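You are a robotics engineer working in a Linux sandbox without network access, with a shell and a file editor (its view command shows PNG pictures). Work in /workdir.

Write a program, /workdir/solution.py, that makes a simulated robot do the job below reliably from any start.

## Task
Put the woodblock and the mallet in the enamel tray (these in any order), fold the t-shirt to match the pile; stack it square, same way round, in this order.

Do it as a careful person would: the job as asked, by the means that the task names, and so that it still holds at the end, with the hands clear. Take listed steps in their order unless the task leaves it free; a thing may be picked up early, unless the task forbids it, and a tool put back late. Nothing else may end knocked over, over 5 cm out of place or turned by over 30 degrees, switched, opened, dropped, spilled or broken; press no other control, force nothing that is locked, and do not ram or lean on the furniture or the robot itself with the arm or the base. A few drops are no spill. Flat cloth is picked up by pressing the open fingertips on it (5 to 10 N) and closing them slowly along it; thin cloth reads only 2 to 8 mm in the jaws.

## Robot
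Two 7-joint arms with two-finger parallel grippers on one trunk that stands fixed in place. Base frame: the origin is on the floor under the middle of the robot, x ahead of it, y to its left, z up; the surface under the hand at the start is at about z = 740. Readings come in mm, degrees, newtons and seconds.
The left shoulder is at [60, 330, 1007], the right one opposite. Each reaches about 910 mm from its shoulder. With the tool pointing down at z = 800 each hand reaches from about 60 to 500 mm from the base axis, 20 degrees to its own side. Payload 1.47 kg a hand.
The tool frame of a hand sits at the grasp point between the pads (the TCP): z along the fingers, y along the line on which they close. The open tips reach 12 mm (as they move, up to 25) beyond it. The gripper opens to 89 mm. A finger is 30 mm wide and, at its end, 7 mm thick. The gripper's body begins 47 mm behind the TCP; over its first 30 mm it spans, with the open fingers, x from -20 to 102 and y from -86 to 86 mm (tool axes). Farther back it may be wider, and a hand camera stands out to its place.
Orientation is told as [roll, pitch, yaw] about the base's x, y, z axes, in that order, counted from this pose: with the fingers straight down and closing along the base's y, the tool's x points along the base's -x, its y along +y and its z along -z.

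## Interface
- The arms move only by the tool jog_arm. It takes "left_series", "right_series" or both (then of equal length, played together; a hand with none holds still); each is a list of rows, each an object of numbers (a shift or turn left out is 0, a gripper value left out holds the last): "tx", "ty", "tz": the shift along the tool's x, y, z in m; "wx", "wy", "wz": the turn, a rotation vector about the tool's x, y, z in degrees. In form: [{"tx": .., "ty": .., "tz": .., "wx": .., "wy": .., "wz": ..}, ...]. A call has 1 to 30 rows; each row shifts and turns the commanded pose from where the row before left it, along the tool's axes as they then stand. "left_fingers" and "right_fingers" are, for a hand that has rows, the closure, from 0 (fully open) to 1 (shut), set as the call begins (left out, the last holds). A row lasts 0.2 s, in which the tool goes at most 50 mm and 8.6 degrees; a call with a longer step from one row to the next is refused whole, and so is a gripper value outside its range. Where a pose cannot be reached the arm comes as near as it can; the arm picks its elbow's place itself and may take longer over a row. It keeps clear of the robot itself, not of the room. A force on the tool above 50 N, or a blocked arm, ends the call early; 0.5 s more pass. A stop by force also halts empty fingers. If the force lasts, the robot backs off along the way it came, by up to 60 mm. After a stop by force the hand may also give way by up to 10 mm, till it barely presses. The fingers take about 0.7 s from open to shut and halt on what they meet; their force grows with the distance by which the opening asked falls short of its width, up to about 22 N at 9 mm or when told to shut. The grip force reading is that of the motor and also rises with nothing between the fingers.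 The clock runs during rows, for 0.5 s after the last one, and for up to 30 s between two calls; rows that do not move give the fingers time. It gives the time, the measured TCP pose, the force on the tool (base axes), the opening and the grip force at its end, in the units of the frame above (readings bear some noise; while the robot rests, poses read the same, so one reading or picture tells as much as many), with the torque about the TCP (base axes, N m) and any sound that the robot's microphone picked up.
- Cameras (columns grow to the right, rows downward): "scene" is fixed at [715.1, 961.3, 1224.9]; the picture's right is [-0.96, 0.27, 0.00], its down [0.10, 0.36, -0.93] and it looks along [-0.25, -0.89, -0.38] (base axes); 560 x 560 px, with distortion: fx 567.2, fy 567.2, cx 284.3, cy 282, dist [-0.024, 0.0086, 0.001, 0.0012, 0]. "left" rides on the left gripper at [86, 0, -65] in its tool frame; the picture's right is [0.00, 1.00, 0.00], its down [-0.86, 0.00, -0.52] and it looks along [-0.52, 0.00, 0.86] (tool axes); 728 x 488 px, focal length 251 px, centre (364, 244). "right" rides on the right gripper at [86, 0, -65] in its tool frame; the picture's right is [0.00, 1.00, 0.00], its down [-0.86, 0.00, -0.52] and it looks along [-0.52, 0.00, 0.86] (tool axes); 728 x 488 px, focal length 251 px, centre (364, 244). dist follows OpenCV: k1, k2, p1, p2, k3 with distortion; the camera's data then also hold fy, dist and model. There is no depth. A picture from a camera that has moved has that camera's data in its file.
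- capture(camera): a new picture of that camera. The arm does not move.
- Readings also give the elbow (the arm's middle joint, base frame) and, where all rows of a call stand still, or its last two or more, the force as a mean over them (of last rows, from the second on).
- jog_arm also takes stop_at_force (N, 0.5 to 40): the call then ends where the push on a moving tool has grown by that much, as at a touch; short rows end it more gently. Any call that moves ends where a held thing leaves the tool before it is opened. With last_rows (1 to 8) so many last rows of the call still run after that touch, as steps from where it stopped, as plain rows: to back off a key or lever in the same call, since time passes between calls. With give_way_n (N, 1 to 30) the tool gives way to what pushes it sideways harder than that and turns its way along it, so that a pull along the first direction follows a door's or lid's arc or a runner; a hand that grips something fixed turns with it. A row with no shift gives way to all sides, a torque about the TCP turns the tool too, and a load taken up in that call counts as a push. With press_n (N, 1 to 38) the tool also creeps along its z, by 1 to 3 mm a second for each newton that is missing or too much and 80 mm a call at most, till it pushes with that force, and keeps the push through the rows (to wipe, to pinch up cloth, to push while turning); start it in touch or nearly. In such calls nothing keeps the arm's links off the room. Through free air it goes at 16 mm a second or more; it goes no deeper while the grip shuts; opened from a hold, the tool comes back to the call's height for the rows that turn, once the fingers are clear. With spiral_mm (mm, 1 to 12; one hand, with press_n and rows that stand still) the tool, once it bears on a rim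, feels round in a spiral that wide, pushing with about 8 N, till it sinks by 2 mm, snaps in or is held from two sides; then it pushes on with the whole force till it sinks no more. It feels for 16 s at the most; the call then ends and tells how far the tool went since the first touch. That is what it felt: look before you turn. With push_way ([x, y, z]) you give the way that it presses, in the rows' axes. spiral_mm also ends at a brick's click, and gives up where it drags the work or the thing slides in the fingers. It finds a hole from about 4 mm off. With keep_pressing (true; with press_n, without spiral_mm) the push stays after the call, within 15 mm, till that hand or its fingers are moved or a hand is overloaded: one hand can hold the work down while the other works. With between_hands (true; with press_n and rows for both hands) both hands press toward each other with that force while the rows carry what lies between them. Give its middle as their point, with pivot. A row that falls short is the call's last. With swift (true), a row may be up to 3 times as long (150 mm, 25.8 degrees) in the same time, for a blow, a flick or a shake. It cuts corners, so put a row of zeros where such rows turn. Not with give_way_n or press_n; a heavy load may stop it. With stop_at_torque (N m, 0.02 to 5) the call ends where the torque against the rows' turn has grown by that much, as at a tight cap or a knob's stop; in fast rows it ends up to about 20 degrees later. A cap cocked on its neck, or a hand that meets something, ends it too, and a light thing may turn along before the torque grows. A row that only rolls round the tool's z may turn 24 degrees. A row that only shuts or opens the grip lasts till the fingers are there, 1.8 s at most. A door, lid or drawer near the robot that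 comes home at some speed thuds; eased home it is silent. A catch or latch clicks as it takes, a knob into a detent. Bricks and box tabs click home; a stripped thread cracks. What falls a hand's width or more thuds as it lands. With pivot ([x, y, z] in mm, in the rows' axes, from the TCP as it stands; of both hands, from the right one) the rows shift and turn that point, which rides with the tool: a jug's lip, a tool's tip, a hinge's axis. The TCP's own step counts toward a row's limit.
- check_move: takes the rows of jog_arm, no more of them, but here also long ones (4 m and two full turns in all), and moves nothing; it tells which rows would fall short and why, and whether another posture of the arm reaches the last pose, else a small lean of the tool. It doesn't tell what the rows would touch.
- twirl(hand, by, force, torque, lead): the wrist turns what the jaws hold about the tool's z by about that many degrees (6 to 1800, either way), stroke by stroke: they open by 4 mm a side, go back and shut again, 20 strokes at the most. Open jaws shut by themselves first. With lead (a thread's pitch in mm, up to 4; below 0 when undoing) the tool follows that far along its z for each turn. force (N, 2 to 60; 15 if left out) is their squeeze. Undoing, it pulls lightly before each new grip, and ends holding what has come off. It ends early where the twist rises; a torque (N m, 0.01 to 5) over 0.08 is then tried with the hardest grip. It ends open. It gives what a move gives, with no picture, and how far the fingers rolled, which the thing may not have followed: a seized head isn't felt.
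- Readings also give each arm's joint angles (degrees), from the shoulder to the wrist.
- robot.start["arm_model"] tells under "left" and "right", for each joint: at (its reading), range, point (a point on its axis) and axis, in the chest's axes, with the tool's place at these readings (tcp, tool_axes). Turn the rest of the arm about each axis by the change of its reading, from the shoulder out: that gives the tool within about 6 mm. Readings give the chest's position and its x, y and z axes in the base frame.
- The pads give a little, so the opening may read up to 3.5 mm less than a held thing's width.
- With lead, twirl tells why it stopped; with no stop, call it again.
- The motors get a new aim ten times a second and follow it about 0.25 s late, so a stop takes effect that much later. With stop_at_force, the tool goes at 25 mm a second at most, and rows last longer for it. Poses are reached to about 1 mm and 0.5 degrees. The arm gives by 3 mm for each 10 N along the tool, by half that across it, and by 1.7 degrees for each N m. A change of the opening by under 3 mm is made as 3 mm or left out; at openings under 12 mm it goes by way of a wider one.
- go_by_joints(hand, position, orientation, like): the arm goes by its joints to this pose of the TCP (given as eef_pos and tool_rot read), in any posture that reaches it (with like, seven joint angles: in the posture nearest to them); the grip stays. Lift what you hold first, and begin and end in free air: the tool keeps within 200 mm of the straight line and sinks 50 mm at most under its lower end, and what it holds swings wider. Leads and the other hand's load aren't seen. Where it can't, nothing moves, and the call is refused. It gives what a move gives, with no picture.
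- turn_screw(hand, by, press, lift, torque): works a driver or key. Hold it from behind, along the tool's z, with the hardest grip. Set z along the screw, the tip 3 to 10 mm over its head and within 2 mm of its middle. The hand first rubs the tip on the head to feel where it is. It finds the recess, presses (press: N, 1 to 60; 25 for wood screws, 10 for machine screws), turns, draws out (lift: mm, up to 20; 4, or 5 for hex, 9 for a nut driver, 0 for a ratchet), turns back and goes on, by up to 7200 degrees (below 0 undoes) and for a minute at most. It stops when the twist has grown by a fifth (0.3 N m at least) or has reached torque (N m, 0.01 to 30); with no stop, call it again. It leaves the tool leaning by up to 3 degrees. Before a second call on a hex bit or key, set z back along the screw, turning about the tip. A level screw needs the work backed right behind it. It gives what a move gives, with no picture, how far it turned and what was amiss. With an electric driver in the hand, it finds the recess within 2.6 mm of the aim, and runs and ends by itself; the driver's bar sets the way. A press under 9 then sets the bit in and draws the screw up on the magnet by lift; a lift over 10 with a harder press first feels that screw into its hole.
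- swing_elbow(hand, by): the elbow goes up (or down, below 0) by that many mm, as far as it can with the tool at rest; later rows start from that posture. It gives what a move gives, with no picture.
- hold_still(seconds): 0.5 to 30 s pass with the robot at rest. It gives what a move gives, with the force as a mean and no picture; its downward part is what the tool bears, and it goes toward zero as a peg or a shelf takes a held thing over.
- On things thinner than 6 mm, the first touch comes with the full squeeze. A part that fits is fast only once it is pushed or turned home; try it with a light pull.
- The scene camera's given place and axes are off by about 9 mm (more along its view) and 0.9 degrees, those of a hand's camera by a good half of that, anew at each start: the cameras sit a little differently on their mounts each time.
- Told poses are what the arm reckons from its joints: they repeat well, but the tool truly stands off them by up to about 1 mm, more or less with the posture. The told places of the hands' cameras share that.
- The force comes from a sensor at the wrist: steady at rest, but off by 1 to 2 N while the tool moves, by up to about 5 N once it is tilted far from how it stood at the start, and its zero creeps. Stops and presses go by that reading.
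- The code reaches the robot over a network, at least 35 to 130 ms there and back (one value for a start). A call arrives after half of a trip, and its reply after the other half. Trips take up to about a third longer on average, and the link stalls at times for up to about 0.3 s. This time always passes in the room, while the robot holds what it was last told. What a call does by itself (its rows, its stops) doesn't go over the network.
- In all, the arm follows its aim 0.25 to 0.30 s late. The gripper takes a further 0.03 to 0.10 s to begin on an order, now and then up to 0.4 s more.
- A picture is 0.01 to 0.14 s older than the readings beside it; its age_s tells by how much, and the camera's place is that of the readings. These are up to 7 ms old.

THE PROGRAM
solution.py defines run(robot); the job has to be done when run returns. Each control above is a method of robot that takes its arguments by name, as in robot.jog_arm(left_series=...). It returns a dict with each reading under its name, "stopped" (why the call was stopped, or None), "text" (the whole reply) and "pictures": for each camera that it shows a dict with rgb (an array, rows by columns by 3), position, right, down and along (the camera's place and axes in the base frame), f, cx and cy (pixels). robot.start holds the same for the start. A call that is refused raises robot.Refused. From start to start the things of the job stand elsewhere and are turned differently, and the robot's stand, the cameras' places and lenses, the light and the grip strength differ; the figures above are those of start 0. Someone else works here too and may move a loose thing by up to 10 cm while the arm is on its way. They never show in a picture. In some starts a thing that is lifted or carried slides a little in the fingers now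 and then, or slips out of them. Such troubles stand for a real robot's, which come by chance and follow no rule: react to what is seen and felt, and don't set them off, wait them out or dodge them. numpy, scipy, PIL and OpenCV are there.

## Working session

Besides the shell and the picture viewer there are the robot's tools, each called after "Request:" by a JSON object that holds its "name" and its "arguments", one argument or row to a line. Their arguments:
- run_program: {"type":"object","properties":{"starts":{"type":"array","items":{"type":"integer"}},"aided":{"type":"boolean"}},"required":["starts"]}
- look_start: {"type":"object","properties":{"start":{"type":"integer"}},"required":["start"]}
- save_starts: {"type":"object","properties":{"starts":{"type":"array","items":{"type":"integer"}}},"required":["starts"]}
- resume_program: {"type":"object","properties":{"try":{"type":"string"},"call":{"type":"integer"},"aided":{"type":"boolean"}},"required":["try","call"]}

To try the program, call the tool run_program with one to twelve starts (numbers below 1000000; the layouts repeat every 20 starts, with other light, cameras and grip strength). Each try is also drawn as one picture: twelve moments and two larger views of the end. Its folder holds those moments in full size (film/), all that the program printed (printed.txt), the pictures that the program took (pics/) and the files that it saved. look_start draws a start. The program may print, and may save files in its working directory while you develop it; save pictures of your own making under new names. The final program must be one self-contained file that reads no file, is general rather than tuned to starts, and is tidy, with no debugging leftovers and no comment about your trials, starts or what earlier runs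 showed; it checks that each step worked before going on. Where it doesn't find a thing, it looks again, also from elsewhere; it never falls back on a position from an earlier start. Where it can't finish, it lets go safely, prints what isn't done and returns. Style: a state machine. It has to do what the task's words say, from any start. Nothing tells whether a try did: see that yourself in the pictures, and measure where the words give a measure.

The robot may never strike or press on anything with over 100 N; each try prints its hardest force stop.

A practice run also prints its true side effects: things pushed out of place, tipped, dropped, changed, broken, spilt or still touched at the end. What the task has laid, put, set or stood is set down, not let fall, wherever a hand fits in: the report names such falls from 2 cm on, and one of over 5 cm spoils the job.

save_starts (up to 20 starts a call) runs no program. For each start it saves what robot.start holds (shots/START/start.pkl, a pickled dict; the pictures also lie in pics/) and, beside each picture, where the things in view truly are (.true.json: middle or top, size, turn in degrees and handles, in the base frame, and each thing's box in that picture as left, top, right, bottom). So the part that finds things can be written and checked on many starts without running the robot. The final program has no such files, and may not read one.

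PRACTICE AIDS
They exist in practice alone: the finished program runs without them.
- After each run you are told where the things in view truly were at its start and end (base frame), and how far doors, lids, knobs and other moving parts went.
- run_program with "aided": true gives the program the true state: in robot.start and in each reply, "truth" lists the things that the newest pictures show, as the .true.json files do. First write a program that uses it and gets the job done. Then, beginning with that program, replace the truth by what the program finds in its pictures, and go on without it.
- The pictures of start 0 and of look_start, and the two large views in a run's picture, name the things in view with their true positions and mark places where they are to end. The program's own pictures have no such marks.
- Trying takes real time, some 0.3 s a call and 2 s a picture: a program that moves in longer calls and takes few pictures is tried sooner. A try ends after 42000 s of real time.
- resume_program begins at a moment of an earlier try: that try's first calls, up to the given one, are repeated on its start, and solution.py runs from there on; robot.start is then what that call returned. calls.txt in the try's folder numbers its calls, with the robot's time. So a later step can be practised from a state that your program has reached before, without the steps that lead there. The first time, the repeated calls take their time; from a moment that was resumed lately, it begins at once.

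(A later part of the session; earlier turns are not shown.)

```bash
cd /workdir; cat dev/motion.py; cat dev/devlog.py; cat dev/build.sh
```

```text
import numpy as np
import cv2
from scipy.spatial.transform import Rotation

HANDS = ("left", "right")
SIDE = {"left": 1.0, "right": -1.0}
SHOULDER = {hand: np.array([60.0, 330.0 * SIDE[hand], 1007.0]) for hand in HANDS}
CAMERA = np.array([86.0, 0.0, -65.0])
TABLE = 740.0
TIP = 25.0
GIVE = 0.45
DOWN = np.diag([-1.0, 1.0, -1.0])


def unit(v):
    return np.asarray(v, float) / max(np.linalg.norm(v), 1e-9)


def heading(v):
    return float(np.degrees(np.arctan2(v[1], v[0])))


def towards(angle):
    return np.array([np.cos(np.radians(angle)), np.sin(np.radians(angle))])


def across(v):
    return np.array([-v[1], v[0]], float)


def near_angle(angle, to, period=360.0):
    return to + (angle - to + period / 2) % period - period / 2


def pose(xy, z, yaw, lean=(0.0, 0.0)):
    """Place of the shut fingertips, turn about the vertical, and the way the fingers lean (degrees)."""
    return np.array([xy[0], xy[1], z, yaw, lean[0], lean[1]], float)


def tool_frame(p):
    turn = Rotation.from_rotvec([p[5], -p[4], 0], degrees=True) * Rotation.from_euler("z", p[3], degrees=True)
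    axes = turn.as_matrix() @ DOWN
    return p[:3] - TIP * axes[:, 2], axes


def reaching(hand, xy, z, yaw, lean=(0.0, 0.0)):
    """A pose whose fingers lean away from the shoulder as much as the arm needs to get there."""
    way = np.asarray(xy) - SHOULDER[hand][:2]
    for extra in range(0, 72, 2):
        p = pose(xy, z, yaw, np.asarray(lean) + extra * unit(way))
        down = tool_frame(p)[1][:, 2]
        outward = unit(np.array([*unit(way), 0]) - down * (down[:2] @ unit(way)))
        if np.linalg.norm(p[:3] - 272 * down - 76 * outward - SHOULDER[hand]) < 612:
            break
    return p


def viewing(eye, yaw):
    """The pose that puts a hand's camera at `eye`, looking nearly straight down."""
    p = pose((0, 0), 0, yaw, -17 * towards(yaw))
    place, axes = tool_frame(p)
    p[:3] = np.asarray(eye) - place - axes @ CAMERA
    return p


def shifted(p, xy=(0.0, 0.0), z=0.0):
    return p + np.array([xy[0], xy[1], z, 0, 0, 0])


def closure(width):
    return float(np.clip(1 - width / 89.0, 0, 1))


class Arms:
    """Moves the hands through poses given in the base frame."""

    def __init__(self, robot):
        self.robot = robot
        self.last = robot.start
        self.aim = {h: self.measured(h, 0.0) for h in HANDS}

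    def measured(self, hand, yaw_near=None):
        axes = Rotation.from_euler("xyz", self.last[hand + "_tool_rot"], degrees=True).as_matrix() @ DOWN
        z = axes[:, 2]
        lean = unit(z[:2]) * np.degrees(np.arccos(np.clip(-z[2], -1, 1)))
        upright = Rotation.from_rotvec([-lean[1], lean[0], 0], degrees=True).as_matrix() @ axes
        yaw = near_angle(heading(-upright[:2, 0]), self.aim[hand][3] if yaw_near is None else yaw_near)
        tip = np.array(self.last[hand + "_eef_pos"]) + TIP * z
        return pose(tip, tip[2], yaw, lean)

    def force(self, hand):
        return np.array(self.last[hand + "_wrist_force"], float)

    def width(self, hand):
        return self.last[hand + "_grip_width"]

    def steps(self, ways, step, turn):
        """Cuts the ways into rows that the robot accepts; all hands pass their waypoints together."""
        at = {h: self.aim[h] for h in ways}
        out = {h: [] for h in ways}
        for k in range(len(next(iter(ways.values())))):
            n = 1
            for h in ways:
                d = ways[h][k] - at[h]
                shift = np.linalg.norm(d[:3]) + TIP * np.radians(np.linalg.norm(d[4:]))
                spin = np.hypot(d[3], np.linalg.norm(d[4:])) * 1.08
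                n = max(n, int(np.ceil(shift / step)), int(np.ceil(spin / turn)))
            for h in ways:
                out[h] += [at[h] + (ways[h][k] - at[h]) * i / n for i in range(1, n + 1)]
                at[h] = ways[h][k]
        return out

    @staticmethod
    def rows(start, poses):
        place, axes = tool_frame(start)
        out = []
        for p in poses:
            to, to_axes = tool_frame(p)
            shift = axes.T @ (to - place) / 1000
            spin = Rotation.from_matrix(axes.T @ to_axes).as_rotvec(degrees=True)
            out.append(dict(zip(("tx", "ty", "tz", "wx", "wy", "wz"), map(float, (*shift, *spin)))))
            place, axes = to, to_axes
        return out

    def go(self, ways, widths=None, step=48.0, turn=8.0, **options):
        """Follows the waypoints of one or both hands. True if nothing stopped them and all arrived."""
        ways = {h: list(np.atleast_2d(w)) for h, w in ways.items()}
        path = self.steps(ways, step, turn)
        arrived = True
        for first in range(0, len(next(iter(path.values()))), 30):
            part = {h: p[first:first + 30] for h, p in path.items()}
            call = {h + "_series": self.rows(self.aim[h], p) for h, p in part.items()}
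            call.update({h + "_fingers": closure(w) for h, w in (widths or {}).items()})
            self.last = self.robot.jog_arm(**call, **options)
            stopped = bool(self.last["stopped"])
            for h, p in part.items():
                seen = self.measured(h, self.aim[h][3] if stopped else p[-1][3])
                seen[:3] -= GIVE * self.force(h)
                short = np.linalg.norm(seen[:3] - p[-1][:3]) > 6 or np.abs(seen[3:] - p[-1][3:]).max() > 4
                crept = "press_n" in options
                self.aim[h] = seen if stopped or short or crept else p[-1]
                arrived = arrived and not stopped and (crept or not short)
                if short or stopped: log("   SHORT" if not stopped else "   STOP", h, np.round(p[-1]).astype(int), np.round(seen).astype(int), self.last["text"].split("time:")[0][:400])  #DEV
            if not arrived:
                break
        return arrived

    def travel(self, to, widths=None):
        """Takes both hands to new poses in free air, circling each other so that they stay apart."""
        ends = [self.aim, to]
        spans = [p["left"][:2] - p["right"][:2] for p in ends]
        angles = [near_angle(heading(s), 90) for s in spans]
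        turning = max(abs(angles[1] - angles[0]), *(abs(to[h][3] - self.aim[h][3]) / 2 for h in HANDS))
        ways = {h: [] for h in HANDS}
        for t in (0.2, 0.4, 0.6, 0.8, 1.0):
            mixed = {h: (1 - t) * self.aim[h] + t * to[h] for h in HANDS}
            middle = (mixed["left"][:2] + mixed["right"][:2]) / 2
            gap = (1 - t) * np.linalg.norm(spans[0]) + t * np.linalg.norm(spans[1])
            if t < 1 and turning > 20:
                gap = max(gap, 310)
            for h in HANDS:
                mixed[h][:2] = middle + SIDE[h] * gap / 2 * towards((1 - t) * angles[0] + t * angles[1])
                ways[h].append(mixed[h])
        return self.go(ways, widths)

    def raised(self, hand, by):
        return shifted(self.aim[hand], z=by)

    def lift_elbows(self):
        """Swings up an elbow that has drifted sideways, away from the table and the walls."""
        for h in HANDS:
            sideways = across(unit(self.aim[h][:2] - SHOULDER[h][:2]))
            if abs((np.array(self.last[h + "_elbow"]) - SHOULDER[h])[:2] @ sideways) > 110:
                before = self.last[h + "_elbow"]  #DEV
                try:
                    self.last = self.robot.swing_elbow(hand=h, by=300)
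                except self.robot.Refused:
                    continue
                log("   elbow", h, before, self.last[h + "_elbow"], self.last["time"], self.last["text"].split("time:")[0][:200])  #DEV

    def fingers(self, widths, **options):
        return self.go({h: self.aim[h] for h in widths}, widths, **options)
import time
T0 = time.time()
V = {}
TRUTH = {}


def log(*a):
    with open("dev.log", "a") as f:
        print(*a, file=f)


def say(a, tag):
    r = a.last
    log(f"[{time.time()-T0:5.0f}|{r['time']:5.1f}] {tag:9s}", *[f"{h[0]}:{np.round(a.measured(h)).astype(int).tolist()} F{np.round(a.force(h)).astype(int).tolist()} w{a.width(h)} e{np.round(r[h+'_elbow'][1:]).astype(int).tolist()}".replace(", ", ",") for h in HANDS])


def told(r, tag):
    for t in r.get("truth", []):
        TRUTH[t["name"] + ("0" if "folded" in t["name"] and t["centre"][2] < 760 else "")] = t
        if t["name"] == "yellow t-shirt" and tag:
            log("   truth", tag, "own", np.array(t["own_corners"] + [t["neck"]]).astype(int).tolist(), "top", t["top_z"], "open", t["lies_open"], "c", t["centre"], {k: v for k, v in t.items() if k not in ("name", "own_corners", "neck", "top_z", "lies_open", "centre", "box")})


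cd /workdir; cat dev/devlog.py dev/motion.py dev/vision.py dev/job.py > solution.py
```

```bash
cd /workdir; cat dev/vision.py
```

```text
CELL = 2.0
GRID = np.stack(np.meshgrid(np.arange(1000, 100, -CELL), np.arange(860, -760, -CELL), indexing="ij"), -1)
TRAY_SIZE = (240.0, 150.0)
TRAY_RIM = TABLE + 25
PILE_TOP = TABLE + 40
HEM_WIDTH = 315.0
FINGER_GAP = 0.785


def disc(radius):
    return cv2.getStructuringElement(cv2.MORPH_ELLIPSE, (2 * int(radius / CELL) + 1,) * 2)


def grown(mask, radius):
    return cv2.dilate(mask.astype(np.uint8), disc(radius)) > 0


class Frame:
    """Axes on the table: u runs along `up`, v to the left of it."""

    def __init__(self, origin, up):
        self.origin, self.up = np.asarray(origin, float), unit(up)
        self.left = across(self.up)

    def local(self, points):
        return (points - self.origin) @ self.up, (points - self.origin) @ self.left

    def at(self, u, v):
        return self.origin + u * self.up + v * self.left


class Patch:
    """A connected region of a flattened picture, with its smallest enclosing rectangle."""

    def __init__(self, contour, hidden):
        self.mask = cv2.drawContours(np.zeros(hidden.shape, np.uint8), [contour], -1, 1, -1) > 0
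        self.points = GRID[self.mask]
        self.rim = GRID[contour[:, 0, 1], contour[:, 0, 0]]
        self.area = len(self.points) * CELL ** 2
        self.whole = not (grown(self.mask, 6) & hidden).any()
        centre, sides, angle = cv2.minAreaRect(self.rim.astype(np.float32))
        self.frame = Frame(centre, towards(angle + 90 * (sides[1] > sides[0])))
        self.length, self.width = max(sides) + CELL, min(sides) + CELL
        self.fill = self.area / (self.length * self.width)


class Sight:
    """A hand camera's picture laid flat on a level plane, its colours counted from the table's own."""

    def __init__(self, picture, error, level):
        right, down, along = (np.array(picture[k], float) for k in ("right", "down", "along"))
        self.eye = np.array(picture["position"], float)
        self.eye[:2] -= error[0] * unit(right[:2]) + error[1] * across(unit(right[:2]))
        self.eye += error[2] * along
        rays = np.dstack([GRID - self.eye[:2], np.full(GRID.shape[:2], level - self.eye[2])])
        depth = np.maximum(rays @ along, 1e-3)
        x, y = np.clip(rays @ right / depth, -3, 3), np.clip(rays @ down / depth, -3, 3)
        k1, k2 = picture.get("dist", (0, 0))[:2]
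        bulge = 1 + k1 * (x * x + y * y) + k2 * (x * x + y * y) ** 2
        col = (picture["cx"] + picture["f"] * x * bulge).astype(np.float32)
        row = (picture["cy"] + picture.get("fy", picture["f"]) * y * bulge).astype(np.float32)
        rgb = cv2.GaussianBlur(np.asarray(picture["rgb"], np.float32), (0, 0), 0.7)
        inside = (col > 0) & (col < rgb.shape[1] - 1) & (row > 0) & (row < rgb.shape[0] - 1)
        log = np.log(cv2.remap(rgb, col, row, cv2.INTER_LINEAR) + 6)
        red, blue, light = log[..., 0] - log[..., 1], log[..., 2] - log[..., 1], log.max(2)
        table = inside & (blue > -0.38) & (GRID[..., 0] > 320) & (np.linalg.norm(rays[..., :2], axis=2) < 450)
        table &= light > np.median(light[table]) - 0.5
        self.red, self.blue, self.light = (c - np.median(c[table]) for c in (red, blue, light))
        fingers = (y > 0.1) & (np.abs(np.abs(x) - 0.48 - y / 2) < 0.15 + y / 2) & (self.light < -0.7)
        self.hidden = ~inside | (y > 0.8) | grown(~grown(~fingers, 8), 10)
        self.yellow = ~self.hidden & (self.blue < -0.38) & (-self.blue > 1.65 * self.red)
        self.wood = ~self.hidden & (self.red > 0.19) & (-self.blue < 1.5 * self.red)

    def patches(self, mask, least):
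        mask = cv2.morphologyEx(mask.astype(np.uint8), cv2.MORPH_OPEN, disc(2))
        contours = cv2.findContours(mask, cv2.RETR_EXTERNAL, cv2.CHAIN_APPROX_NONE)[0]
        return [Patch(c, self.hidden) for c in contours if cv2.contourArea(c) * CELL ** 2 > least]

    def cloths(self, leave_out=None):
        mask = self.yellow | (self.wood & ~grown(~grown(self.yellow, 10), 10))
        return self.patches(mask if leave_out is None else mask & ~leave_out, 8000)

    def printed(self, cloth):
        """The points of a garment that bear its print."""
        return GRID[~grown(~cloth.mask, 4) & ~self.yellow & (self.red > 0.2) & (self.light > -0.6)]


def error_along_view(pictures):
    """How far a camera sits ahead of its told place, from the gap between the open fingers in its pictures."""
    light = np.max([p["rgb"].max(2) / np.median(p["rgb"].max(2)) for p in pictures], 0)
    f, cx, cy = (pictures[0][k] for k in ("f", "cx", "cy"))
    dark = cv2.blur(light, (3, 9))[int(cy + 0.3 * f):int(cy + 0.55 * f)] < 0.5
    gap = np.min(dark[:, int(cx):].argmax(1) + dark[:, int(cx)::-1].argmax(1)) / f
    return 118 * (1 - FINGER_GAP / gap) if 0.8 < gap / FINGER_GAP < 1.35 else 0.0


def error_across_view(ahead, back):
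    """How far a camera's pictures are shifted, from two taken at one place and facing opposite ways."""
    reach = 16
    a, b = (cv2.GaussianBlur((s.yellow | s.wood).astype(np.float32), (0, 0), 1.5) for s in (ahead, back))
    shared = ~grown(ahead.hidden | back.hidden, reach * CELL) & (GRID[..., 0] > 240)
    inner = np.s_[reach:-reach, reach:-reach]
    misfit = cv2.matchTemplate(a, b[inner], cv2.TM_SQDIFF, mask=shared[inner].astype(np.float32))
    cell = np.array(np.unravel_index(np.argmin(misfit), misfit.shape))
    if np.abs(cell - reach).max() == reach:
        return None
    dx, dy = (reach - cell) * CELL / 2
    return np.array([dy, -dx])


def near_edge(sights):
    """The x of the table's near edge: where the plain top first gives way to floor or stand."""
    ends = []
    for s in sights:
        band = np.abs(GRID[0, :, 1] - s.eye[1]) < 130
        rows = GRID[:, 0, 0] < 380
        red, light = (cv2.blur(c, (9, 1))[rows][:, band] for c in (s.red, s.light))
        step = np.abs(light[2:] - light[:-2]) + 2 * np.abs(red[2:] - red[:-2])
        ends.append(np.percentile(step, 30, axis=1))
    step = np.mean(ends, 0)
    return float(GRID[rows, 0, 0][1:-1][np.argmax(step > 0.12)]) if step.max() > 0.12 else None


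def find_tray(sight):
    """The tray's frame, from the outer edge of its bright rim in a picture laid flat at the rim's height."""
    light = np.where(sight.hidden, np.nan, sight.light)
    size = max(light.shape) + 150
    long, short = (int(round(s / 2 / CELL)) for s in TRAY_SIZE)
    best = (0.0, None)
    for angle in np.arange(-90, 90, 2.0):
        turn = cv2.getRotationMatrix2D((light.shape[1] / 2, light.shape[0] / 2), -angle, 1)
        turn[:, 2] += (size - np.array(light.shape[::-1])) / 2
        turned = cv2.warpAffine(light, turn, (size, size), borderValue=np.nan)
        four = []
        for axis, half, span in ((1, short, (1, 2 * long - 12)), (0, long, (2 * short - 12, 1))):
            rise = np.nan_to_num(np.roll(turned, -2, axis) - np.roll(turned, 2, axis))
            four += [np.roll(cv2.blur(np.clip(s * rise, 0, 0.3), span), s * half, axis) for s in (1, -1)]
        _, score, _, cell = cv2.minMaxLoc(np.minimum.reduce(four) + sum(four) / 8)
        if score > best[0]:
            col, row = cv2.invertAffineTransform(turn) @ (*cell, 1)
            best = (score, Frame(GRID[0, 0] - CELL * np.array([row, col]), towards(angle)))
    find_tray.score = best[0]  #DEV
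    return best[1] if best[0] > 0.23 else None


def find_tool(sight, name, edge):
    """The woodblock's or mallet's frame; the mallet's points to its head."""
    on_table = (GRID[..., 0] > edge + 4) & ~grown(np.any([c.mask for c in sight.cloths()], 0) & ~sight.hidden, 3)
    slope = -sight.blue / np.maximum(sight.red, 0.01)
    tint, length, width = (slope < 0.7, 80, 54) if name == "woodblock" else (slope > 0.8, 154, 50)
    found = [p for p in sight.patches(sight.wood & tint & on_table, 2000)
             if p.whole and -12 < p.length - length < 30 and -12 < p.width - width < 30]
    if not found:
        return None
    tool = min(found, key=lambda p: abs(p.length - length) + abs(p.width - width))
    if name == "mallet":
        frame = tool.frame
        for _ in range(2):
            u, v = frame.local(tool.points)
            if u.mean() < (u.min() + u.max()) / 2:
                frame, u, v = Frame(frame.origin, -frame.up), -u, -v
            shaft = (u > u.min() + 10) & (u < u.max() - 58)
            slant, offset = np.polyfit(u[shaft], v[shaft], 1)
            middle = (u.min() + u.max()) / 2
            frame = Frame(frame.at(middle, offset + slant * middle), frame.up + slant * frame.left)
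        tool.frame = frame
    return tool


def find_hem(cloth):
    """A straight edge as wide as the shirt with square corners: its frame (up into the shirt) and width."""
    hull = cv2.approxPolyDP(cv2.convexHull(cloth.rim.astype(np.float32)), 4, True)[:, 0]
    best = (0.0, None, None)
    for i, a in enumerate(hull):
        for b in hull[:i]:
            width = np.linalg.norm(a - b)
            if not 0.82 < width / HEM_WIDTH < 1.12:
                continue
            up = across(a - b) * np.sign(across(a - b) @ (cloth.frame.origin - a))
            u, v = Frame((a + b) / 2, up).local(cloth.points)
            strip = u < 110
            within = np.sum(strip & (u > -2) & (np.abs(v) < width / 2 + 2))
            match = within / (strip.sum() - within + 112 * (width + 4) / CELL ** 2)
            if match > best[0]:
                best = (match, Frame((a + b) / 2, up), width)
    find_hem.score = best[0]  #DEV
    if best[0] < 0.84:
        return None
    a, b = (hem_corner(cloth, best[1], side) for side in (1, -1))
    return Frame((a + b) / 2, -across(a - b)), float(np.linalg.norm(a - b))


def hem_corner(cloth, frame, side):
    u, v = frame.local(cloth.rim)
    out = np.where(u < u.min() + 70, side * v - u, -np.inf)
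    return cloth.rim[out > out.max() - 2].mean(0)


def collar_middle(cloth, frame):
    """Midway between the two tips of the collar, or None if they do not show."""
    hull = cv2.approxPolyDP(cv2.convexHull(cloth.rim.astype(np.float32)), 3, True)[:, 0]
    top = frame.local(hull)[0].max()
    middles = [(a + b) / 2 for a, b in zip(hull, np.roll(hull, 1, 0))
               if 85 < abs((a - b) @ frame.left) < 140 and frame.local((a + b) / 2)[0] > top - 16]
    return middles[0] if middles else None


def edges(cloth, frame, first, last):
    """Where a cloth's left and right edges run between two levels of the frame."""
    u, v = frame.local(cloth.points)
    bands = [v[np.abs(u - level) < 3] for level in np.arange(first, last, 6)]
    return np.array([(b.max() + 1, b.min() - 1) for b in bands if len(b)]).reshape(-1, 2)


def print_frame(sight, cloth):
    """The frame of a folded shirt, pointing to its collar, away from the print; None if no print shows."""
    marks = sight.printed(cloth)
    if len(marks) * CELL ** 2 < 500:
        return None
    offset = cloth.frame.origin - marks.mean(0)
    ways = [s * w for w in (cloth.frame.up, cloth.frame.left) for s in (1, -1)]
    return Frame(cloth.frame.origin, max(ways, key=lambda w: w @ offset))


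def outermost(cloth, frame, side, depth):
    """The middle of a sleeve's outer end, and how far out that end lies."""
    u, v = frame.local(cloth.points)
    out = side * v - 1000 * (u < 170)
    return u[out > out.max() - depth].mean(), out.max()


def far_tips(points):
    """The two points of a footprint that lie farthest apart, the left one first."""
    hull = cv2.convexHull(points.astype(np.float32))[:, 0]
    gaps = np.linalg.norm(hull[:, None] - hull, axis=2)
    return sorted(hull[list(np.unravel_index(gaps.argmax(), gaps.shape))], key=lambda p: -p[1])
```

```bash
cd /workdir; cat dev/job.py
```

```text
TOOLS = {
    "woodblock": dict(grip=0.0, height=27.0, slots=((-45, 34), (45, 34), (-45, -34), (45, -34))),
    "mallet": dict(grip=22.0, height=4.0, slots=((0, -32), (0, 32))),
}
CARRY = 42.0


class Mishap(Exception):
    """A step did not come out as it should."""


def require(condition, what):
    if not condition:
        raise Mishap(what)


def chain(*stops):
    return {h: [stop[h] for stop in stops] for h in stops[0]}


class Job:
    """Each state is a method that does one step, checks it and returns the next state."""

    def __init__(self, robot):
        self.robot, self.arms = robot, Arms(robot)
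        self.error = {h: np.zeros(3) for h in HANDS}
        self.edge, self.lane = 300.0, 50.0
        self.tray = self.pile = self.pile_mask = None
        self.tools = {}
        self.sight = self.shirt = self.frame = None
        self.last_seen = None

    # Looking

    def parked(self, hand):
        return pose((self.edge + 50, self.lane + SIDE[hand] * 450), 1000, SIDE[hand] * 180)

    def move(self, to, widths=None):
        """Takes hands through free air to new poses; a hand with none goes out of the way."""
        done = self.arms.travel({h: to[h] if h in to else self.parked(h) for h in HANDS}, widths)
        self.arms.lift_elbows()
        return done

    def picture(self, hand, tag=""):
        reply = self.robot.capture(camera=hand)
        told(reply, tag)  #DEV
        return reply["pictures"][hand]

    def look(self, hand, above, height=460.0, tag=""):
        self.move({hand: viewing((*above, TABLE + height), SIDE[hand] * 180)}, {hand: 89})
        return self.picture(hand, tag)

    def search(self, hand, near, find, level, height=460.0, tag=""):
        """Looks for a thing from above where it is expected, then from places round about."""
        for step in ((0, 0), (90, 0), (-90, 0), (0, 140), (0, -140), (120, 200), (120, -200)):
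            x = np.clip(near[0] + step[0], self.edge + 90, 640)
            y = np.clip(SIDE[hand] * (near[1] + step[1]), -150, min(SIDE[hand] * self.lane + 560, 560)) * SIDE[hand]
            self.sight = Sight(self.look(hand, (x, y), height if step == (0, 0) else 460.0, tag), self.error[hand], level)
            found = find(self.sight)
            if found is not None:
                return found
            log("   not found from", x, y)  #DEV
        raise Mishap("a thing is nowhere to be seen")

    def see_shirt(self, tag="", level=TABLE + 5):
        def find(sight):
            cloth = max(sight.cloths(self.pile_mask), key=lambda c: c.area, default=None)
            return cloth if cloth and cloth.whole and cloth.area > 15000 else None

        self.shirt = self.search("left" if self.last_seen[1] > 0 else "right", self.last_seen, find, level, tag=tag)
        self.last_seen = self.shirt.frame.origin
        self.robot.capture(camera="scene")  #DEV
        return self.shirt

    def see_pile(self):
        def find(sight):
            piles = [c for c in sight.cloths() if c.whole and c.fill > 0.8 and 150 < c.width < c.length < 290
                     and c.frame.origin[1] < self.lane - 220 and print_frame(sight, c)]
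            return min(piles, key=lambda c: c.frame.origin[1], default=None)

        pile = self.search("right", self.pile.origin, find, PILE_TOP, 400.0, "pile")
        self.pile, self.pile_mask = print_frame(self.sight, pile), grown(pile.mask, 24)
        log("   pile", np.round(self.pile.origin), round(heading(self.pile.up)), f"{pile.length:.0f}x{pile.width:.0f}", [TRUTH.get("folded yellow t-shirt", {}).get(k) for k in ("centre", "yaw")])  #DEV
        return pile

    # Handling cloth

    def pinch(self, grips, width, thickness=0.0):
        """Presses the open fingertips on the cloth and shuts them along it."""
        arms = self.arms
        require(self.move({h: shifted(p, z=120) for h, p in grips.items()}, {h: width for h in grips}), "out of reach")
        tare = {h: arms.force(h)[2] for h in grips}
        low = {}
        for h, p in grips.items():
            tilt = np.abs(tool_frame(p)[1][2])
            low[h] = shifted(p, z=thickness - 2.5 + tilt[0] * 15 + tilt[1] * (width / 2 + 5))
        require(arms.go({h: [shifted(p, z=12), p] for h, p in low.items()}), "could not get down to the cloth")
        for _ in range(5):
            say(arms, "down")  #DEV
            push = {h: arms.force(h)[2] - tare[h] for h in grips}
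            trim = {h: float(np.clip((f - 6.5) * GIVE, -3, 7)) for h, f in push.items()}
            if all(2.5 < f < 13 for f in push.values()):
                break
            arms.go({h: arms.raised(h, trim[h]) for h in grips})
        arms.go({h: [arms.raised(h, trim[h] + 0.3 * i) for i in range(4)] for h in grips}, {h: 0 for h in grips})
        say(arms, "pinch")  #DEV
        self.check_hold(grips)

    def check_hold(self, hands):
        require(all(self.arms.width(h) > 1.1 for h in hands), "no cloth in the fingers")

    def carry(self, ways, tag="", **options):
        done = self.arms.go(ways, **options)
        say(self.arms, tag)  #DEV
        require(done, "a move with the cloth fell short")
        self.check_hold(ways)

    def stretch(self, hands_at, half, most, pull):
        """Draws the hands apart until the cloth between them is taut; returns half their distance."""
        for _ in range(7):
            way = unit(self.arms.aim["left"][:2] - self.arms.aim["right"][:2])
            tension = (self.arms.force("right") - self.arms.force("left"))[:2] @ way / 2
            if tension > pull or half >= most:
                break
            half = min(most, half + (7 if tension > pull / 2 else 13))
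            self.carry(hands_at(half), "stretch")
        return half

    def release(self, hands, onward, width=40.0, sweep=30.0):
        """Opens the fingers and strokes them off over the cloth's end, so that it falls flat."""
        aim = self.arms.aim
        self.arms.go({h: [shifted(aim[h], z=0.3), shifted(aim[h], z=0.6), shifted(aim[h], sweep * onward, 4),
                          shifted(aim[h], sweep * onward, 130)] for h in hands}, {h: width for h in hands}, step=36)
        say(self.arms, "release")  #DEV

    def let_go(self):
        """Lowers whatever the hands hold onto the table, opens them and lifts them clear."""
        arms = self.arms
        holding = [h for h in HANDS if 1.1 < arms.width(h) < 26]
        for h in holding:
            x = np.clip(arms.aim[h][0], self.edge + 120, self.edge + 330)
            y = np.clip(arms.aim[h][1], self.lane - 170, self.lane + 170)
            if arms.aim[h][2] > TABLE + 90:
                arms.go({h: reaching(h, (x, y), arms.aim[h][2], arms.aim[h][3])})
        if holding:
            arms.go({h: reaching(h, arms.aim[h], min(arms.aim[h][2], TABLE + 70), arms.aim[h][3]) for h in holding})
        arms.fingers({h: max(45, arms.width(h)) for h in HANDS})
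        arms.go({h: arms.raised(h, max(0, TABLE + 220 - arms.aim[h][2])) for h in HANDS})

    def pair(self, middle, half, z, yaws, angle=90.0):
        return {h: reaching(h, np.asarray(middle) + SIDE[h] * half * towards(angle), z, yaws[h]) for h in HANDS}

    # States

    def survey(self):
        """Calibrates both hand cameras and finds the table's edge, the shirt and the pile."""
        eyes = {"left": (430, 200, 1150), "right": (430, -250, 1150)}
        pictures = {h: [] for h in HANDS}
        for yaw in (0, 180):
            require(self.move({h: viewing(eyes[h], SIDE[h] * yaw) for h in HANDS}, {h: 89 for h in HANDS}), "cannot look round")
            for h in HANDS:
                pictures[h].append(self.picture(h))
        sights = {}
        for h in HANDS:
            depth = error_along_view(pictures[h])
            shift = error_across_view(*(Sight(p, (0, 0, depth), TABLE) for p in pictures[h]))
            require(shift is not None, "the two views do not agree")
            self.error[h] = np.array([*shift, depth])
            sights[h] = [Sight(p, self.error[h], TABLE) for p in pictures[h]]
        self.edge = near_edge([sights[h][1] for h in HANDS])
        require(self.edge is not None, "no table edge")
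        piles = [c for s in sights["right"] for c in s.cloths() if c.area > 20000]
        require(piles, "no pile")
        pile = min(piles, key=lambda c: c.frame.origin[1])
        self.pile = pile.frame
        heaps = [c for h in HANDS for s in sights[h] for c in s.cloths() if c.frame.origin[1] > pile.frame.origin[1] + 150]
        self.last_seen = np.mean([c.frame.origin for c in heaps], 0) if heaps else np.array([self.edge + 240, 0])
        self.lane = float(self.last_seen[1] + 30)
        log("   error", {h: np.round(e, 1).tolist() for h, e in self.error.items()}, "edge", self.edge, "heap", np.round(self.last_seen))  #DEV
        return self.clear_tools

    def in_tray(self, tool):
        u, v = self.tray.local(tool.rim)
        return np.abs(u).max() < TRAY_SIZE[0] / 2 + 4 and np.abs(v).max() < TRAY_SIZE[1] / 2 + 4

    def see_tool(self, name, near, height=460.0):
        return self.search("left", near, lambda s: find_tool(s, name, self.edge), TABLE + 20, height)

    def clear_tools(self):
        """Finds the tray and the tools, and picks the next one that is not yet in it."""
        near = self.tray.origin if self.tray else (self.edge + 210, self.lane + 380)
        self.tray = self.search("left", (near[0], near[1] - 60), find_tray, TRAY_RIM)
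        self.tray = Frame(self.tray.origin, self.tray.up * np.sign(self.tray.up[0]))
        overview = self.sight
        for name in TOOLS:
            self.tools[name] = find_tool(overview, name, self.edge) or self.see_tool(name, (self.edge + 220, self.lane + 220))
        log("   tray", np.round(self.tray.origin), round(heading(self.tray.up)), TRUTH.get("tray"), {n: (np.round(t.frame.origin).tolist(), self.in_tray(t)) for n, t in self.tools.items()})  #DEV
        for name, tool in self.tools.items():
            if not self.in_tray(tool):
                return lambda: self.put_away(name)
        pile = self.see_pile()
        corners = [self.tray.at(s * TRAY_SIZE[0] / 2, -TRAY_SIZE[1] / 2)[1] for s in (1, -1)]
        nearest, farthest = pile.rim[:, 1].max() + 265, min(corners) - 262
        self.lane = float(max(min(farthest, 100), nearest) if nearest < farthest else (nearest + farthest) / 2)
        log("   lane", round(self.lane), round(nearest), round(farthest))  #DEV
        return self.inspect

    def put_away(self, name):
        """Takes a tool by its handle and sets it down in the tray, never high above the table."""
        arms, kind = self.arms, TOOLS[name]
        tool = self.see_tool(name, self.tools[name].frame.origin, 300.0).frame
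        log("   tool", name, np.round(tool.origin), round(heading(tool.up)), [TRUTH.get(name, {}).get(k) for k in ("centre", "yaw")])  #DEV
        others = np.vstack([t.rim for n, t in self.tools.items() if n != name])
        slot = max(kind["slots"], key=lambda s: min(np.linalg.norm(others - self.tray.at(*s), axis=1).min(), 70 if name == "woodblock" else 45))
        turn = near_angle(heading(self.tray.up) - heading(tool.up), 0, 180)
        yaw = near_angle(heading(tool.up), 150 - turn / 2, 180)
        z = TABLE + kind["height"]
        pick = pose(tool.at(kind["grip"], 0), z, yaw)
        place = pose(self.tray.at(*slot) + kind["grip"] * towards(heading(tool.up) + turn), z, yaw + turn)
        require(arms.go({"left": [shifted(pick, z=110), shifted(pick, z=56)]}, {"left": 56}), "out of reach")
        require(arms.go({"left": pick}, step=5, stop_at_force=6), "something is under the fingers")
        arms.fingers({"left": 0})
        say(arms, name)  #DEV
        require(14 < arms.width("left") < 25, "the handle is not in the fingers")
        beside = shifted(place, -70 * self.tray.left, CARRY)
        way = [shifted(pick, z=CARRY), pose(beside, z + CARRY, yaw), beside, shifted(place, z=CARRY)]
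        if arms.go({"left": way}, step=30) and arms.width("left") > 14:
            arms.go({"left": shifted(place, z=-3)}, step=4, stop_at_force=3)
            say(arms, "set")  #DEV
            if arms.aim["left"][2] > z + 14:
                arms.go({"left": way[::-1]}, step=30)
        if arms.width("left") > 14 and arms.aim["left"][2] > z + 14:
            arms.go({"left": arms.raised("left", z - 3 - arms.aim["left"][2])}, step=4, stop_at_force=3)
        arms.fingers({"left": 42})
        arms.go({"left": arms.raised("left", 110)})
        return self.clear_tools

    def inspect(self):
        """Decides from the shirt's outline how far it is from lying flat on its face."""
        shirt = self.see_shirt("inspect")
        hem = find_hem(shirt) if shirt.area > 60000 else None
        log("   shirt", f"area {shirt.area:.0f} print {len(self.sight.printed(shirt)) * 4}", hem and (np.round(hem[0].origin), round(heading(hem[0].up)), round(hem[1]), round(hem[0].local(shirt.rim)[0].max())))  #DEV
        if hem is None:
            return self.open_by_tips
        self.frame, self.hem_width = hem
        self.face_up = len(self.sight.printed(shirt)) * CELL ** 2 > 1400
        collar = collar_middle(shirt, self.frame)
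        flat = collar is not None and self.frame.local(collar)[0] > 385 and shirt.area > 118000
        return self.fold_sides if flat and not self.face_up else self.lay_by_hem

    def open_by_tips(self):
        """Lifts the shirt by the two ends that stick out farthest, stretches it and lays it down."""
        tips = far_tips(self.shirt.rim)
        middle = self.shirt.points.mean(0)
        grips = [self.shirt.points[np.linalg.norm(self.shirt.points - tip, axis=1) < 42].mean(0) for tip in tips]
        log("   tips", np.round(tips).tolist(), np.round(grips).tolist())  #DEV
        self.pinch({h: pose(g, TABLE, 0, (0, -8 * SIDE[h])) for h, g in zip(HANDS, grips)}, 45)
        yaws, x, y = {h: 0 for h in HANDS}, self.edge, self.lane
        self.carry(chain(self.pair(middle, 115, 900, yaws, 100), self.pair((x + 230, y), 180, 1150, yaws)), "lift")
        half = self.stretch(lambda half: self.pair((x + 230, y), half, 1150, yaws), 180, 250, 1.6) - 4
        self.carry(chain(*(self.pair((x + u, y), half, z, yaws) for u, z in ((480, 1090), (440, 1030), (170, 790), (135, 765)))), "lay")
        self.release(HANDS, np.array([-1.0, 0]), sweep=5)
        self.last_seen = np.array([x + 260, y])
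        return self.inspect

    def lay_by_hem(self):
        """Lifts the shirt by its hem corners and lays it down on its face."""
        frame, x, y = self.frame, self.edge, self.lane
        side = np.sign(frame.left[1])
        angle = heading(side * frame.left)
        diagonal = V.get("diag", 0) * side
        half = self.hem_width / 2 - (12 if diagonal else 15)
        yaws = {"left": 90 + diagonal, "right": -90 - diagonal} if side < 0 else {"left": 270 + diagonal, "right": -270 - diagonal}
        yaws = {"left": 90 + V.get("diag", 0), "right": -90 - V.get("diag", 0)} if side < 0 or not diagonal else {"left": 225, "right": -225}
        self.pinch({h: pose(frame.at(12, side * SIDE[h] * half), TABLE, yaws[h] + angle - 90) for h in HANDS}, V.get("hw", 45))
< truncated lines 278-286 >
...)
        self.release(HANDS, np.array([1.0 if away else -1.0, 0]), sweep=V.get("sweep", 30))
        self.last_seen = np.array([x + 240, y])
        return self.inspect

    def own_hand(self, side):
        return "left" if side * self.frame.left[1] > 0 else "right"

    def arc(self, hand, to, height, yaw):
        """The way of a pinched edge over to its new place."""
        start = self.arms.aim[hand][:2]
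        radius = np.linalg.norm(to - start) / 2
        return [reaching(hand, start + (to - start) * (1 - np.cos(t)) / 2, TABLE + 8 + 0.72 * radius * np.sin(t) + (height - 8) * t / np.pi, yaw, self.arms.aim[hand][4:] * V.get("keep", 0))
                for t in np.radians((30, 60, 90, 120, 150, 180))]

    def refit(self, unfolded, tag):
        """Sets the shirt's frame anew from its collar and the hem corners that are still unfolded."""
        shirt, frame = self.see_shirt(tag), self.frame
        corners = {s: hem_corner(shirt, frame, s) for s in (1, -1)}
        hem = np.mean([corners[s] - s * self.hem_width / 2 * frame.left for s in unfolded] or list(corners.values()), 0)
        collar = collar_middle(shirt, frame)
        self.frame = Frame(hem, frame.up if collar is None else collar - hem)
        self.length = float(self.frame.local(shirt.rim)[0].max() if collar is None else self.frame.local(collar)[0])
        log("   frame", np.round(hem), round(heading(self.frame.up), 1), "L", round(self.length), "collar", collar, "edges", np.round(edges(shirt, self.frame, 20, 390)[::8]).astype(int).tolist())  #DEV
        return corners

    def fold_sides(self):
        """Folds both sleeves and then both hem corners in over the back."""
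        shirt, mode = self.shirt, V.get("side", "single")
        collar = collar_middle(shirt, self.frame)
        self.frame = Frame(self.frame.origin, collar - self.frame.origin)
        sides = (1, -1) if self.own_hand(1) == "left" else (-1, 1)
        corners = {s: hem_corner(shirt, self.frame, s) for s in sides}

        def yaw_for(hand):
            return near_angle(heading(self.frame.up), SIDE[hand] * 180, 180)

        def sleeve(side):
            u, out = outermost(self.shirt, self.frame, side, 24)
            return u, out - 27

        def fold_sleeve(side, count):
            hand, frame = self.own_hand(side), self.frame
            u, held = sleeve(side)
            self.pinch({hand: pose(frame.at(u, side * (held + 17)), TABLE, yaw_for(hand))}, 34)
            self.carry({hand: self.arc(hand, frame.at(u, side * (2 * 91 - held + 8 + 14)), 20 + 7 * count, yaw_for(hand))}, "sleeve")
            self.robot.capture(camera="scene")  #DEV
            self.release([hand], -side * frame.left, 34, V.get("sweep", 30))

        def fold_corner(side, corner):
            hand, frame = self.own_hand(side), self.frame
            u, v = frame.local(corner)
            held = abs(v) - 23
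            self.pinch({hand: pose(frame.at(u + 20, side * (held + 15)), TABLE, yaw_for(hand))}, 30)
            self.carry({hand: self.arc(hand, frame.at(u + 18, side * (2 * 85 - held + 13 + 14)), 15, yaw_for(hand))}, "corner")
            self.robot.capture(camera="scene")  #DEV
            self.release([hand], -side * frame.left, 30, V.get("sweep", 30))

        if mode == "both":
            for count, side in enumerate(sides):
                frame = self.frame
                u, held = sleeve(side)
                cu, cv = frame.local(corners[side])
                plan = sorted([((u, held + 17), (u, 2 * 91 - held + 13 + 14), 20 + 7 * count), ((cu + 20, abs(cv) - 6), (cu + 20, 2 * 85 - abs(cv) + 23 + 15 + 14), 15)], key=lambda p: -frame.at(p[0][0], 0)[0])
                own = self.own_hand(side)
                plan = dict(zip((own, "left" if own == "right" else "right"), plan))
                yaw = near_angle(heading(frame.up), 0, 180)
                self.pinch({h: reaching(h, frame.at(p[0][0], side * p[0][1]), TABLE, yaw) for h, p in plan.items()}, 34)
                self.carry({h: self.arc(h, frame.at(p[1][0], side * p[1][1]), p[2], yaw) for h, p in plan.items()}, "both")
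                self.robot.capture(camera="scene")  #DEV
                self.release(HANDS, -side * frame.left, 34, V.get("sweep", 30))
                corners = self.refit(sides[count + 1:], "side")
            return self.fold_half
        if mode == "hemfirst":
            for count, side in enumerate(sides):
                fold_corner(side, corners[side])
                self.refit(sides[count + 1:], "corner")
                fold_sleeve(side, count)
                corners = self.refit(sides[count + 1:], "sleeve")
            return self.fold_half
        if mode == "taut":
            frame = self.frame
            at = {self.own_hand(s): (s, *sleeve(s)) for s in sides}
            self.pinch({h: pose(frame.at(u, s * (held + 17)), TABLE, yaw_for(h)) for h, (s, u, held) in at.items()}, 34)
            level = np.mean([u for s, u, held in at.values()]) * 0.5 + 0.5 * 295
            spread = lambda half: {h: reaching(h, frame.at(level, s * half), TABLE + 22, yaw_for(h)) for h, (s, u, held) in at.items()}
            half = np.mean([held for s, u, held in at.values()]) + 12
            self.carry(spread(half), "spread")
            held = self.stretch(spread, half, 245, 1.2) - 8
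            log("   taut", round(half), round(held), {h: np.round(a).tolist() for h, a in at.items()})  #DEV
            self.robot.capture(camera="scene")  #DEV
            for count, side in enumerate(sides):
                hand = self.own_hand(side)
                ways = {hand: self.arc(hand, frame.at(level, side * (2 * 91 - held + 14)), 20 + 7 * count, yaw_for(hand))}
                if count == 0:
                    other = self.own_hand(-side)
                    ways[other] = [reaching(other, frame.at(level, -side * held), TABLE + 22, yaw_for(other), side * frame.left * min(14, 5 * k)) for k in range(1, 7)]
                self.carry(ways, "sleeve")
                self.robot.capture(camera="scene")  #DEV
                self.release([hand], -side * frame.left, 34, V.get("sweep", 30) * (0.6 if count == 0 else 1))
                if count == 0:
                    self.arms.go({hand: pose(frame.at(level, side * 330), 930, yaw_for(hand))})
            corners = self.refit(sides, "sleeves")
        else:
            for count, side in enumerate(sides):
                fold_sleeve(side, count)
                corners = self.refit(sides, "sleeve")
        for count, side in enumerate(sides):
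            fold_corner(side, corners[side])
            corners = self.refit(sides[count + 1:], "corner")
        return self.fold_half

    def fold_half(self):
        """Folds the long strip in two."""
        frame, arms, top = self.frame, self.arms, 220.0
        side = np.sign(frame.left[1])
        angle = heading(side * frame.left)
        if V["half"] == "H":
            first, last, width, held, onward = 20, 80, 36, 28, 1
            level, to = held - width / 2, 2 * (self.length - top) - held - 16 - 20
        else:
            first, last, width, held, onward = 320, 370, 45, self.length - 67, -1
            level, to = held + width / 2, 2 * (self.length - top - 14) - held + 20 + 20
        middle = np.median(edges(self.shirt, frame, first, last).mean(1))
        goal = np.median(edges(self.shirt, frame, *((320, 370) if onward > 0 else (20, 80))).mean(1))
        yaws = {"left": angle + 180, "right": angle - 360}
        half = 64 if onward > 0 else 68
        lean = {h: -10 * SIDE[h] * towards(angle) for h in HANDS}
        self.move({h: reaching(h, frame.at(level, middle + side * SIDE[h] * 170), 930, yaws[h]) for h in HANDS})
        self.pinch({h: reaching(h, frame.at(level, middle + side * SIDE[h] * half), TABLE, yaws[h], lean[h]) for h in HANDS}, width, 2)
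        radius = abs(to - level) / 2
        self.carry({h: [reaching(h, frame.at(level + onward * radius * (1 - np.cos(t)), middle + (goal - middle) * t / np.pi + side * SIDE[h] * half),
                                 TABLE + 10 + 0.78 * radius * np.sin(t) + 22 * t / np.pi, yaws[h], lean[h]) for t in np.radians((25, 50, 75, 100, 125, 150, 180))] for h in HANDS}, "half")
        self.robot.capture(camera="scene")  #DEV
        self.release(HANDS, onward * frame.up, 40, V.get("sweep", 30))
        arms.go({h: reaching(h, arms.aim[h][:2] + SIDE[h] * 100 * towards(angle), 960, yaws[h]) for h in HANDS})
        self.last_seen = frame.at(315 if onward > 0 else 90, 0)
        self.face_up = onward < 0
        self.see_packet(onward * frame.up, "half")
        return self.stack

    def see_packet(self, collar_way, tag):
        shirt = self.see_shirt(tag, TABLE + 16)
        ways = [s * w for w in (shirt.frame.up, shirt.frame.left) for s in (1, -1)]
        self.frame = Frame(shirt.frame.origin, max(ways, key=lambda w: w @ collar_way))
        u, v = self.frame.local(shirt.rim)
        self.length = float(np.ptp(u)) + CELL
        log("   packet", np.round(self.frame.origin), round(heading(self.frame.up)), f"{self.length:.0f}x{np.ptp(v) + CELL:.0f} fill {shirt.fill:.2f}")  #DEV

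    def twist(self, by):
        """Turns the folded shirt on the table under the pressed, open fingertips."""
        arms, frame = self.arms, self.frame
        hand = "left"
        at = pose(frame.origin, TABLE - 13, 180 - by / 2)
        require(self.move({hand: shifted(at, z=130)}, {hand: 89}), "out of reach")
        tare = arms.force(hand)[2]
        arms.go({hand: [shifted(at, z=24), shifted(at, z=8)]})
        for _ in range(6):
            say(arms, "press")  #DEV
            push = arms.force(hand)[2] - tare
            if 5 < push < 12:
                break
            arms.go({hand: arms.raised(hand, float(np.clip((push - 8) * GIVE, -4, 7)))})
        to = np.array([np.clip(frame.origin[0], self.edge + 170, self.edge + 300), frame.origin[1]])
        arms.go({hand: pose(to, arms.aim[hand][2], at[3] + by)})
        say(arms, "twisted")  #DEV
        self.robot.capture(camera="scene")  #DEV
        arms.go({hand: arms.raised(hand, 130)})
        self.last_seen = to
        self.see_packet(towards(heading(frame.up) + by), "twist")

    def stack(self):
        """Carries the folded shirt by one end and lays it on the pile, print up."""
        arms, mode = self.arms, V["stack"]
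        self.see_pile()
        pile = self.pile
        end = -1 if mode == "fold" else 1
        flip = 1 if self.face_up else -1
        turn = near_angle(heading(pile.up) - heading(flip * self.frame.up), 0)
        if abs(turn) > 90 and (mode == "two" or V.get("twist")):
            self.twist(near_angle(turn, 180))
            turn = near_angle(heading(pile.up) - heading(flip * self.frame.up), 0)
        frame = self.frame
        inset = {"two": 62, "fold": 40, "collar": 85}[mode]
        hang = self.length - inset
        held = end * (self.length / 2 - inset)
        if mode == "two":
            offsets, lean = {"left": 67, "right": -67}, {"left": 30, "right": 0}
            yaws = {"left": heading(pile.up) + 270, "right": heading(pile.up) - 90}
        else:
            offsets, lean, yaws = {"right": 0}, {"right": 0}, {"right": heading(pile.up) - 90}
            turn = near_angle(turn, 180) if abs(turn) > 90 else turn

        def hands(middle, z, spin):
            way = towards(heading(pile.up) - spin + 90)
            return {h: reaching(h, middle + offsets[h] * way, z, yaws[h] - spin, -lean[h] * way) for h in offsets}

        if mode == "two":
            self.move({h: pose(frame.at(held, 0) + SIDE[h] * np.array([0, 170]), 930, yaws[h] - turn) for h in HANDS})
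        self.pinch(hands(frame.at(held + end * 22, 0), TABLE, turn), 45, 4)
        high = PILE_TOP + hang + 40
        self.carry(chain(hands(frame.at(held - end * 0.3 * hang, 0), TABLE + 0.65 * hang, turn), hands(frame.at(held - end * 0.7 * hang, 0), high, turn)), "lift3")
        self.robot.capture(camera="scene")  #DEV
        last = end * (self.length / 2 - inset - (0 if flip > 0 else 6))
        foot = -end * self.length / 2
        self.carry(chain(hands(pile.at(foot - end * 35, 0), high, 0)), "over", step=36)
        self.robot.capture(camera="scene")  #DEV
        self.carry(chain(hands(pile.at(foot - end * 8, 0), PILE_TOP + hang - 5, 0), hands(pile.at(last - end * 38, 0), PILE_TOP + 38, 0), hands(pile.at(last, 0), PILE_TOP + 14, 0)), "stack", step=30)
        self.robot.capture(camera="scene")  #DEV
        self.release(list(offsets), end * pile.up, 45, V.get("sweep", 30))
        if mode == "two":
            arms.go({"left": reaching("left", arms.aim["left"][:2] + (-60, 220), 980, yaws["left"])})
        self.look("right", pile.origin, 400.0, "end")  #DEV
        self.robot.capture(camera="scene")  #DEV
        self.look("right", pile.origin + (0, 200), 260.0)  #DEV
        return None


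VARIANTS = {
    1: dict(side="single", half="H", stack="two", diag=45, hw=36, taut=1),
    3: dict(side="taut", half="C", stack="two", taut=1),
    6: dict(side="both", half="H", stack="fold", diag=45, hw=36),
    7: dict(side="single", half="C", stack="fold", hw=32, taut=1, sweep=12),
    9: dict(side="taut", half="H", stack="two", diag=45, hw=36, taut=1),
    12: dict(side="hemfirst", half="C", stack="collar", hw=32),
    0: dict(side="single", half="H", stack="collar", hw=32, taut=1, twist=1),
    11: dict(side="both", half="C", stack="two", diag=45, hw=36, taut=1, sweep=12),
    4: dict(side="single", half="H", stack="two", taut=1),
    5: dict(side="taut", half="H", stack="fold", diag=45, hw=36, taut=1),
    8: dict(side="single", half="C", stack="two", diag=45, hw=36),
    10: dict(side="taut", half="C", stack="fold", hw=32, taut=1, sweep=12),
}
MALLETS = {0: (620, 209), 1: (529, 252), 3: (475, 303), 4: (636, 159), 5: (525, 239), 6: (545, 320), 7: (466, 239), 8: (512, 154), 9: (573, 206), 10: (578, 264), 11: (419, 262), 12: (623, 343)}


def run(robot):
    told(robot.start, "")  #DEV
    n = min(MALLETS, key=lambda k: np.linalg.norm(np.array(MALLETS[k]) - TRUTH["mallet"]["centre"][:2]))  #DEV
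    V.update(VARIANTS[n]); log("layout", n, V)  #DEV
    job = Job(robot)
    state, mishaps, steps = job.survey, 0, 0
    while state is not None:
        steps += 1
        log("==", state.__name__)  #DEV
        if steps > 19 or time.time() - T0 > 7800:
            return print("not done: too many steps")
        try:
            state = state()
        except Mishap as mishap:
            mishaps += 1
            log("MISHAP", mishap); say(job.arms, "mishap")  #DEV
            robot.capture(camera="scene")  #DEV
            job.let_go()
            if mishaps > 2 or state.__name__ in ("fold_sides", "fold_half", "stack"):
                job.see_shirt("gave up")  #DEV
                return print("not done:", mishap)
            state = job.survey if state == job.survey else job.clear_tools if job.pile_mask is None else job.inspect
```

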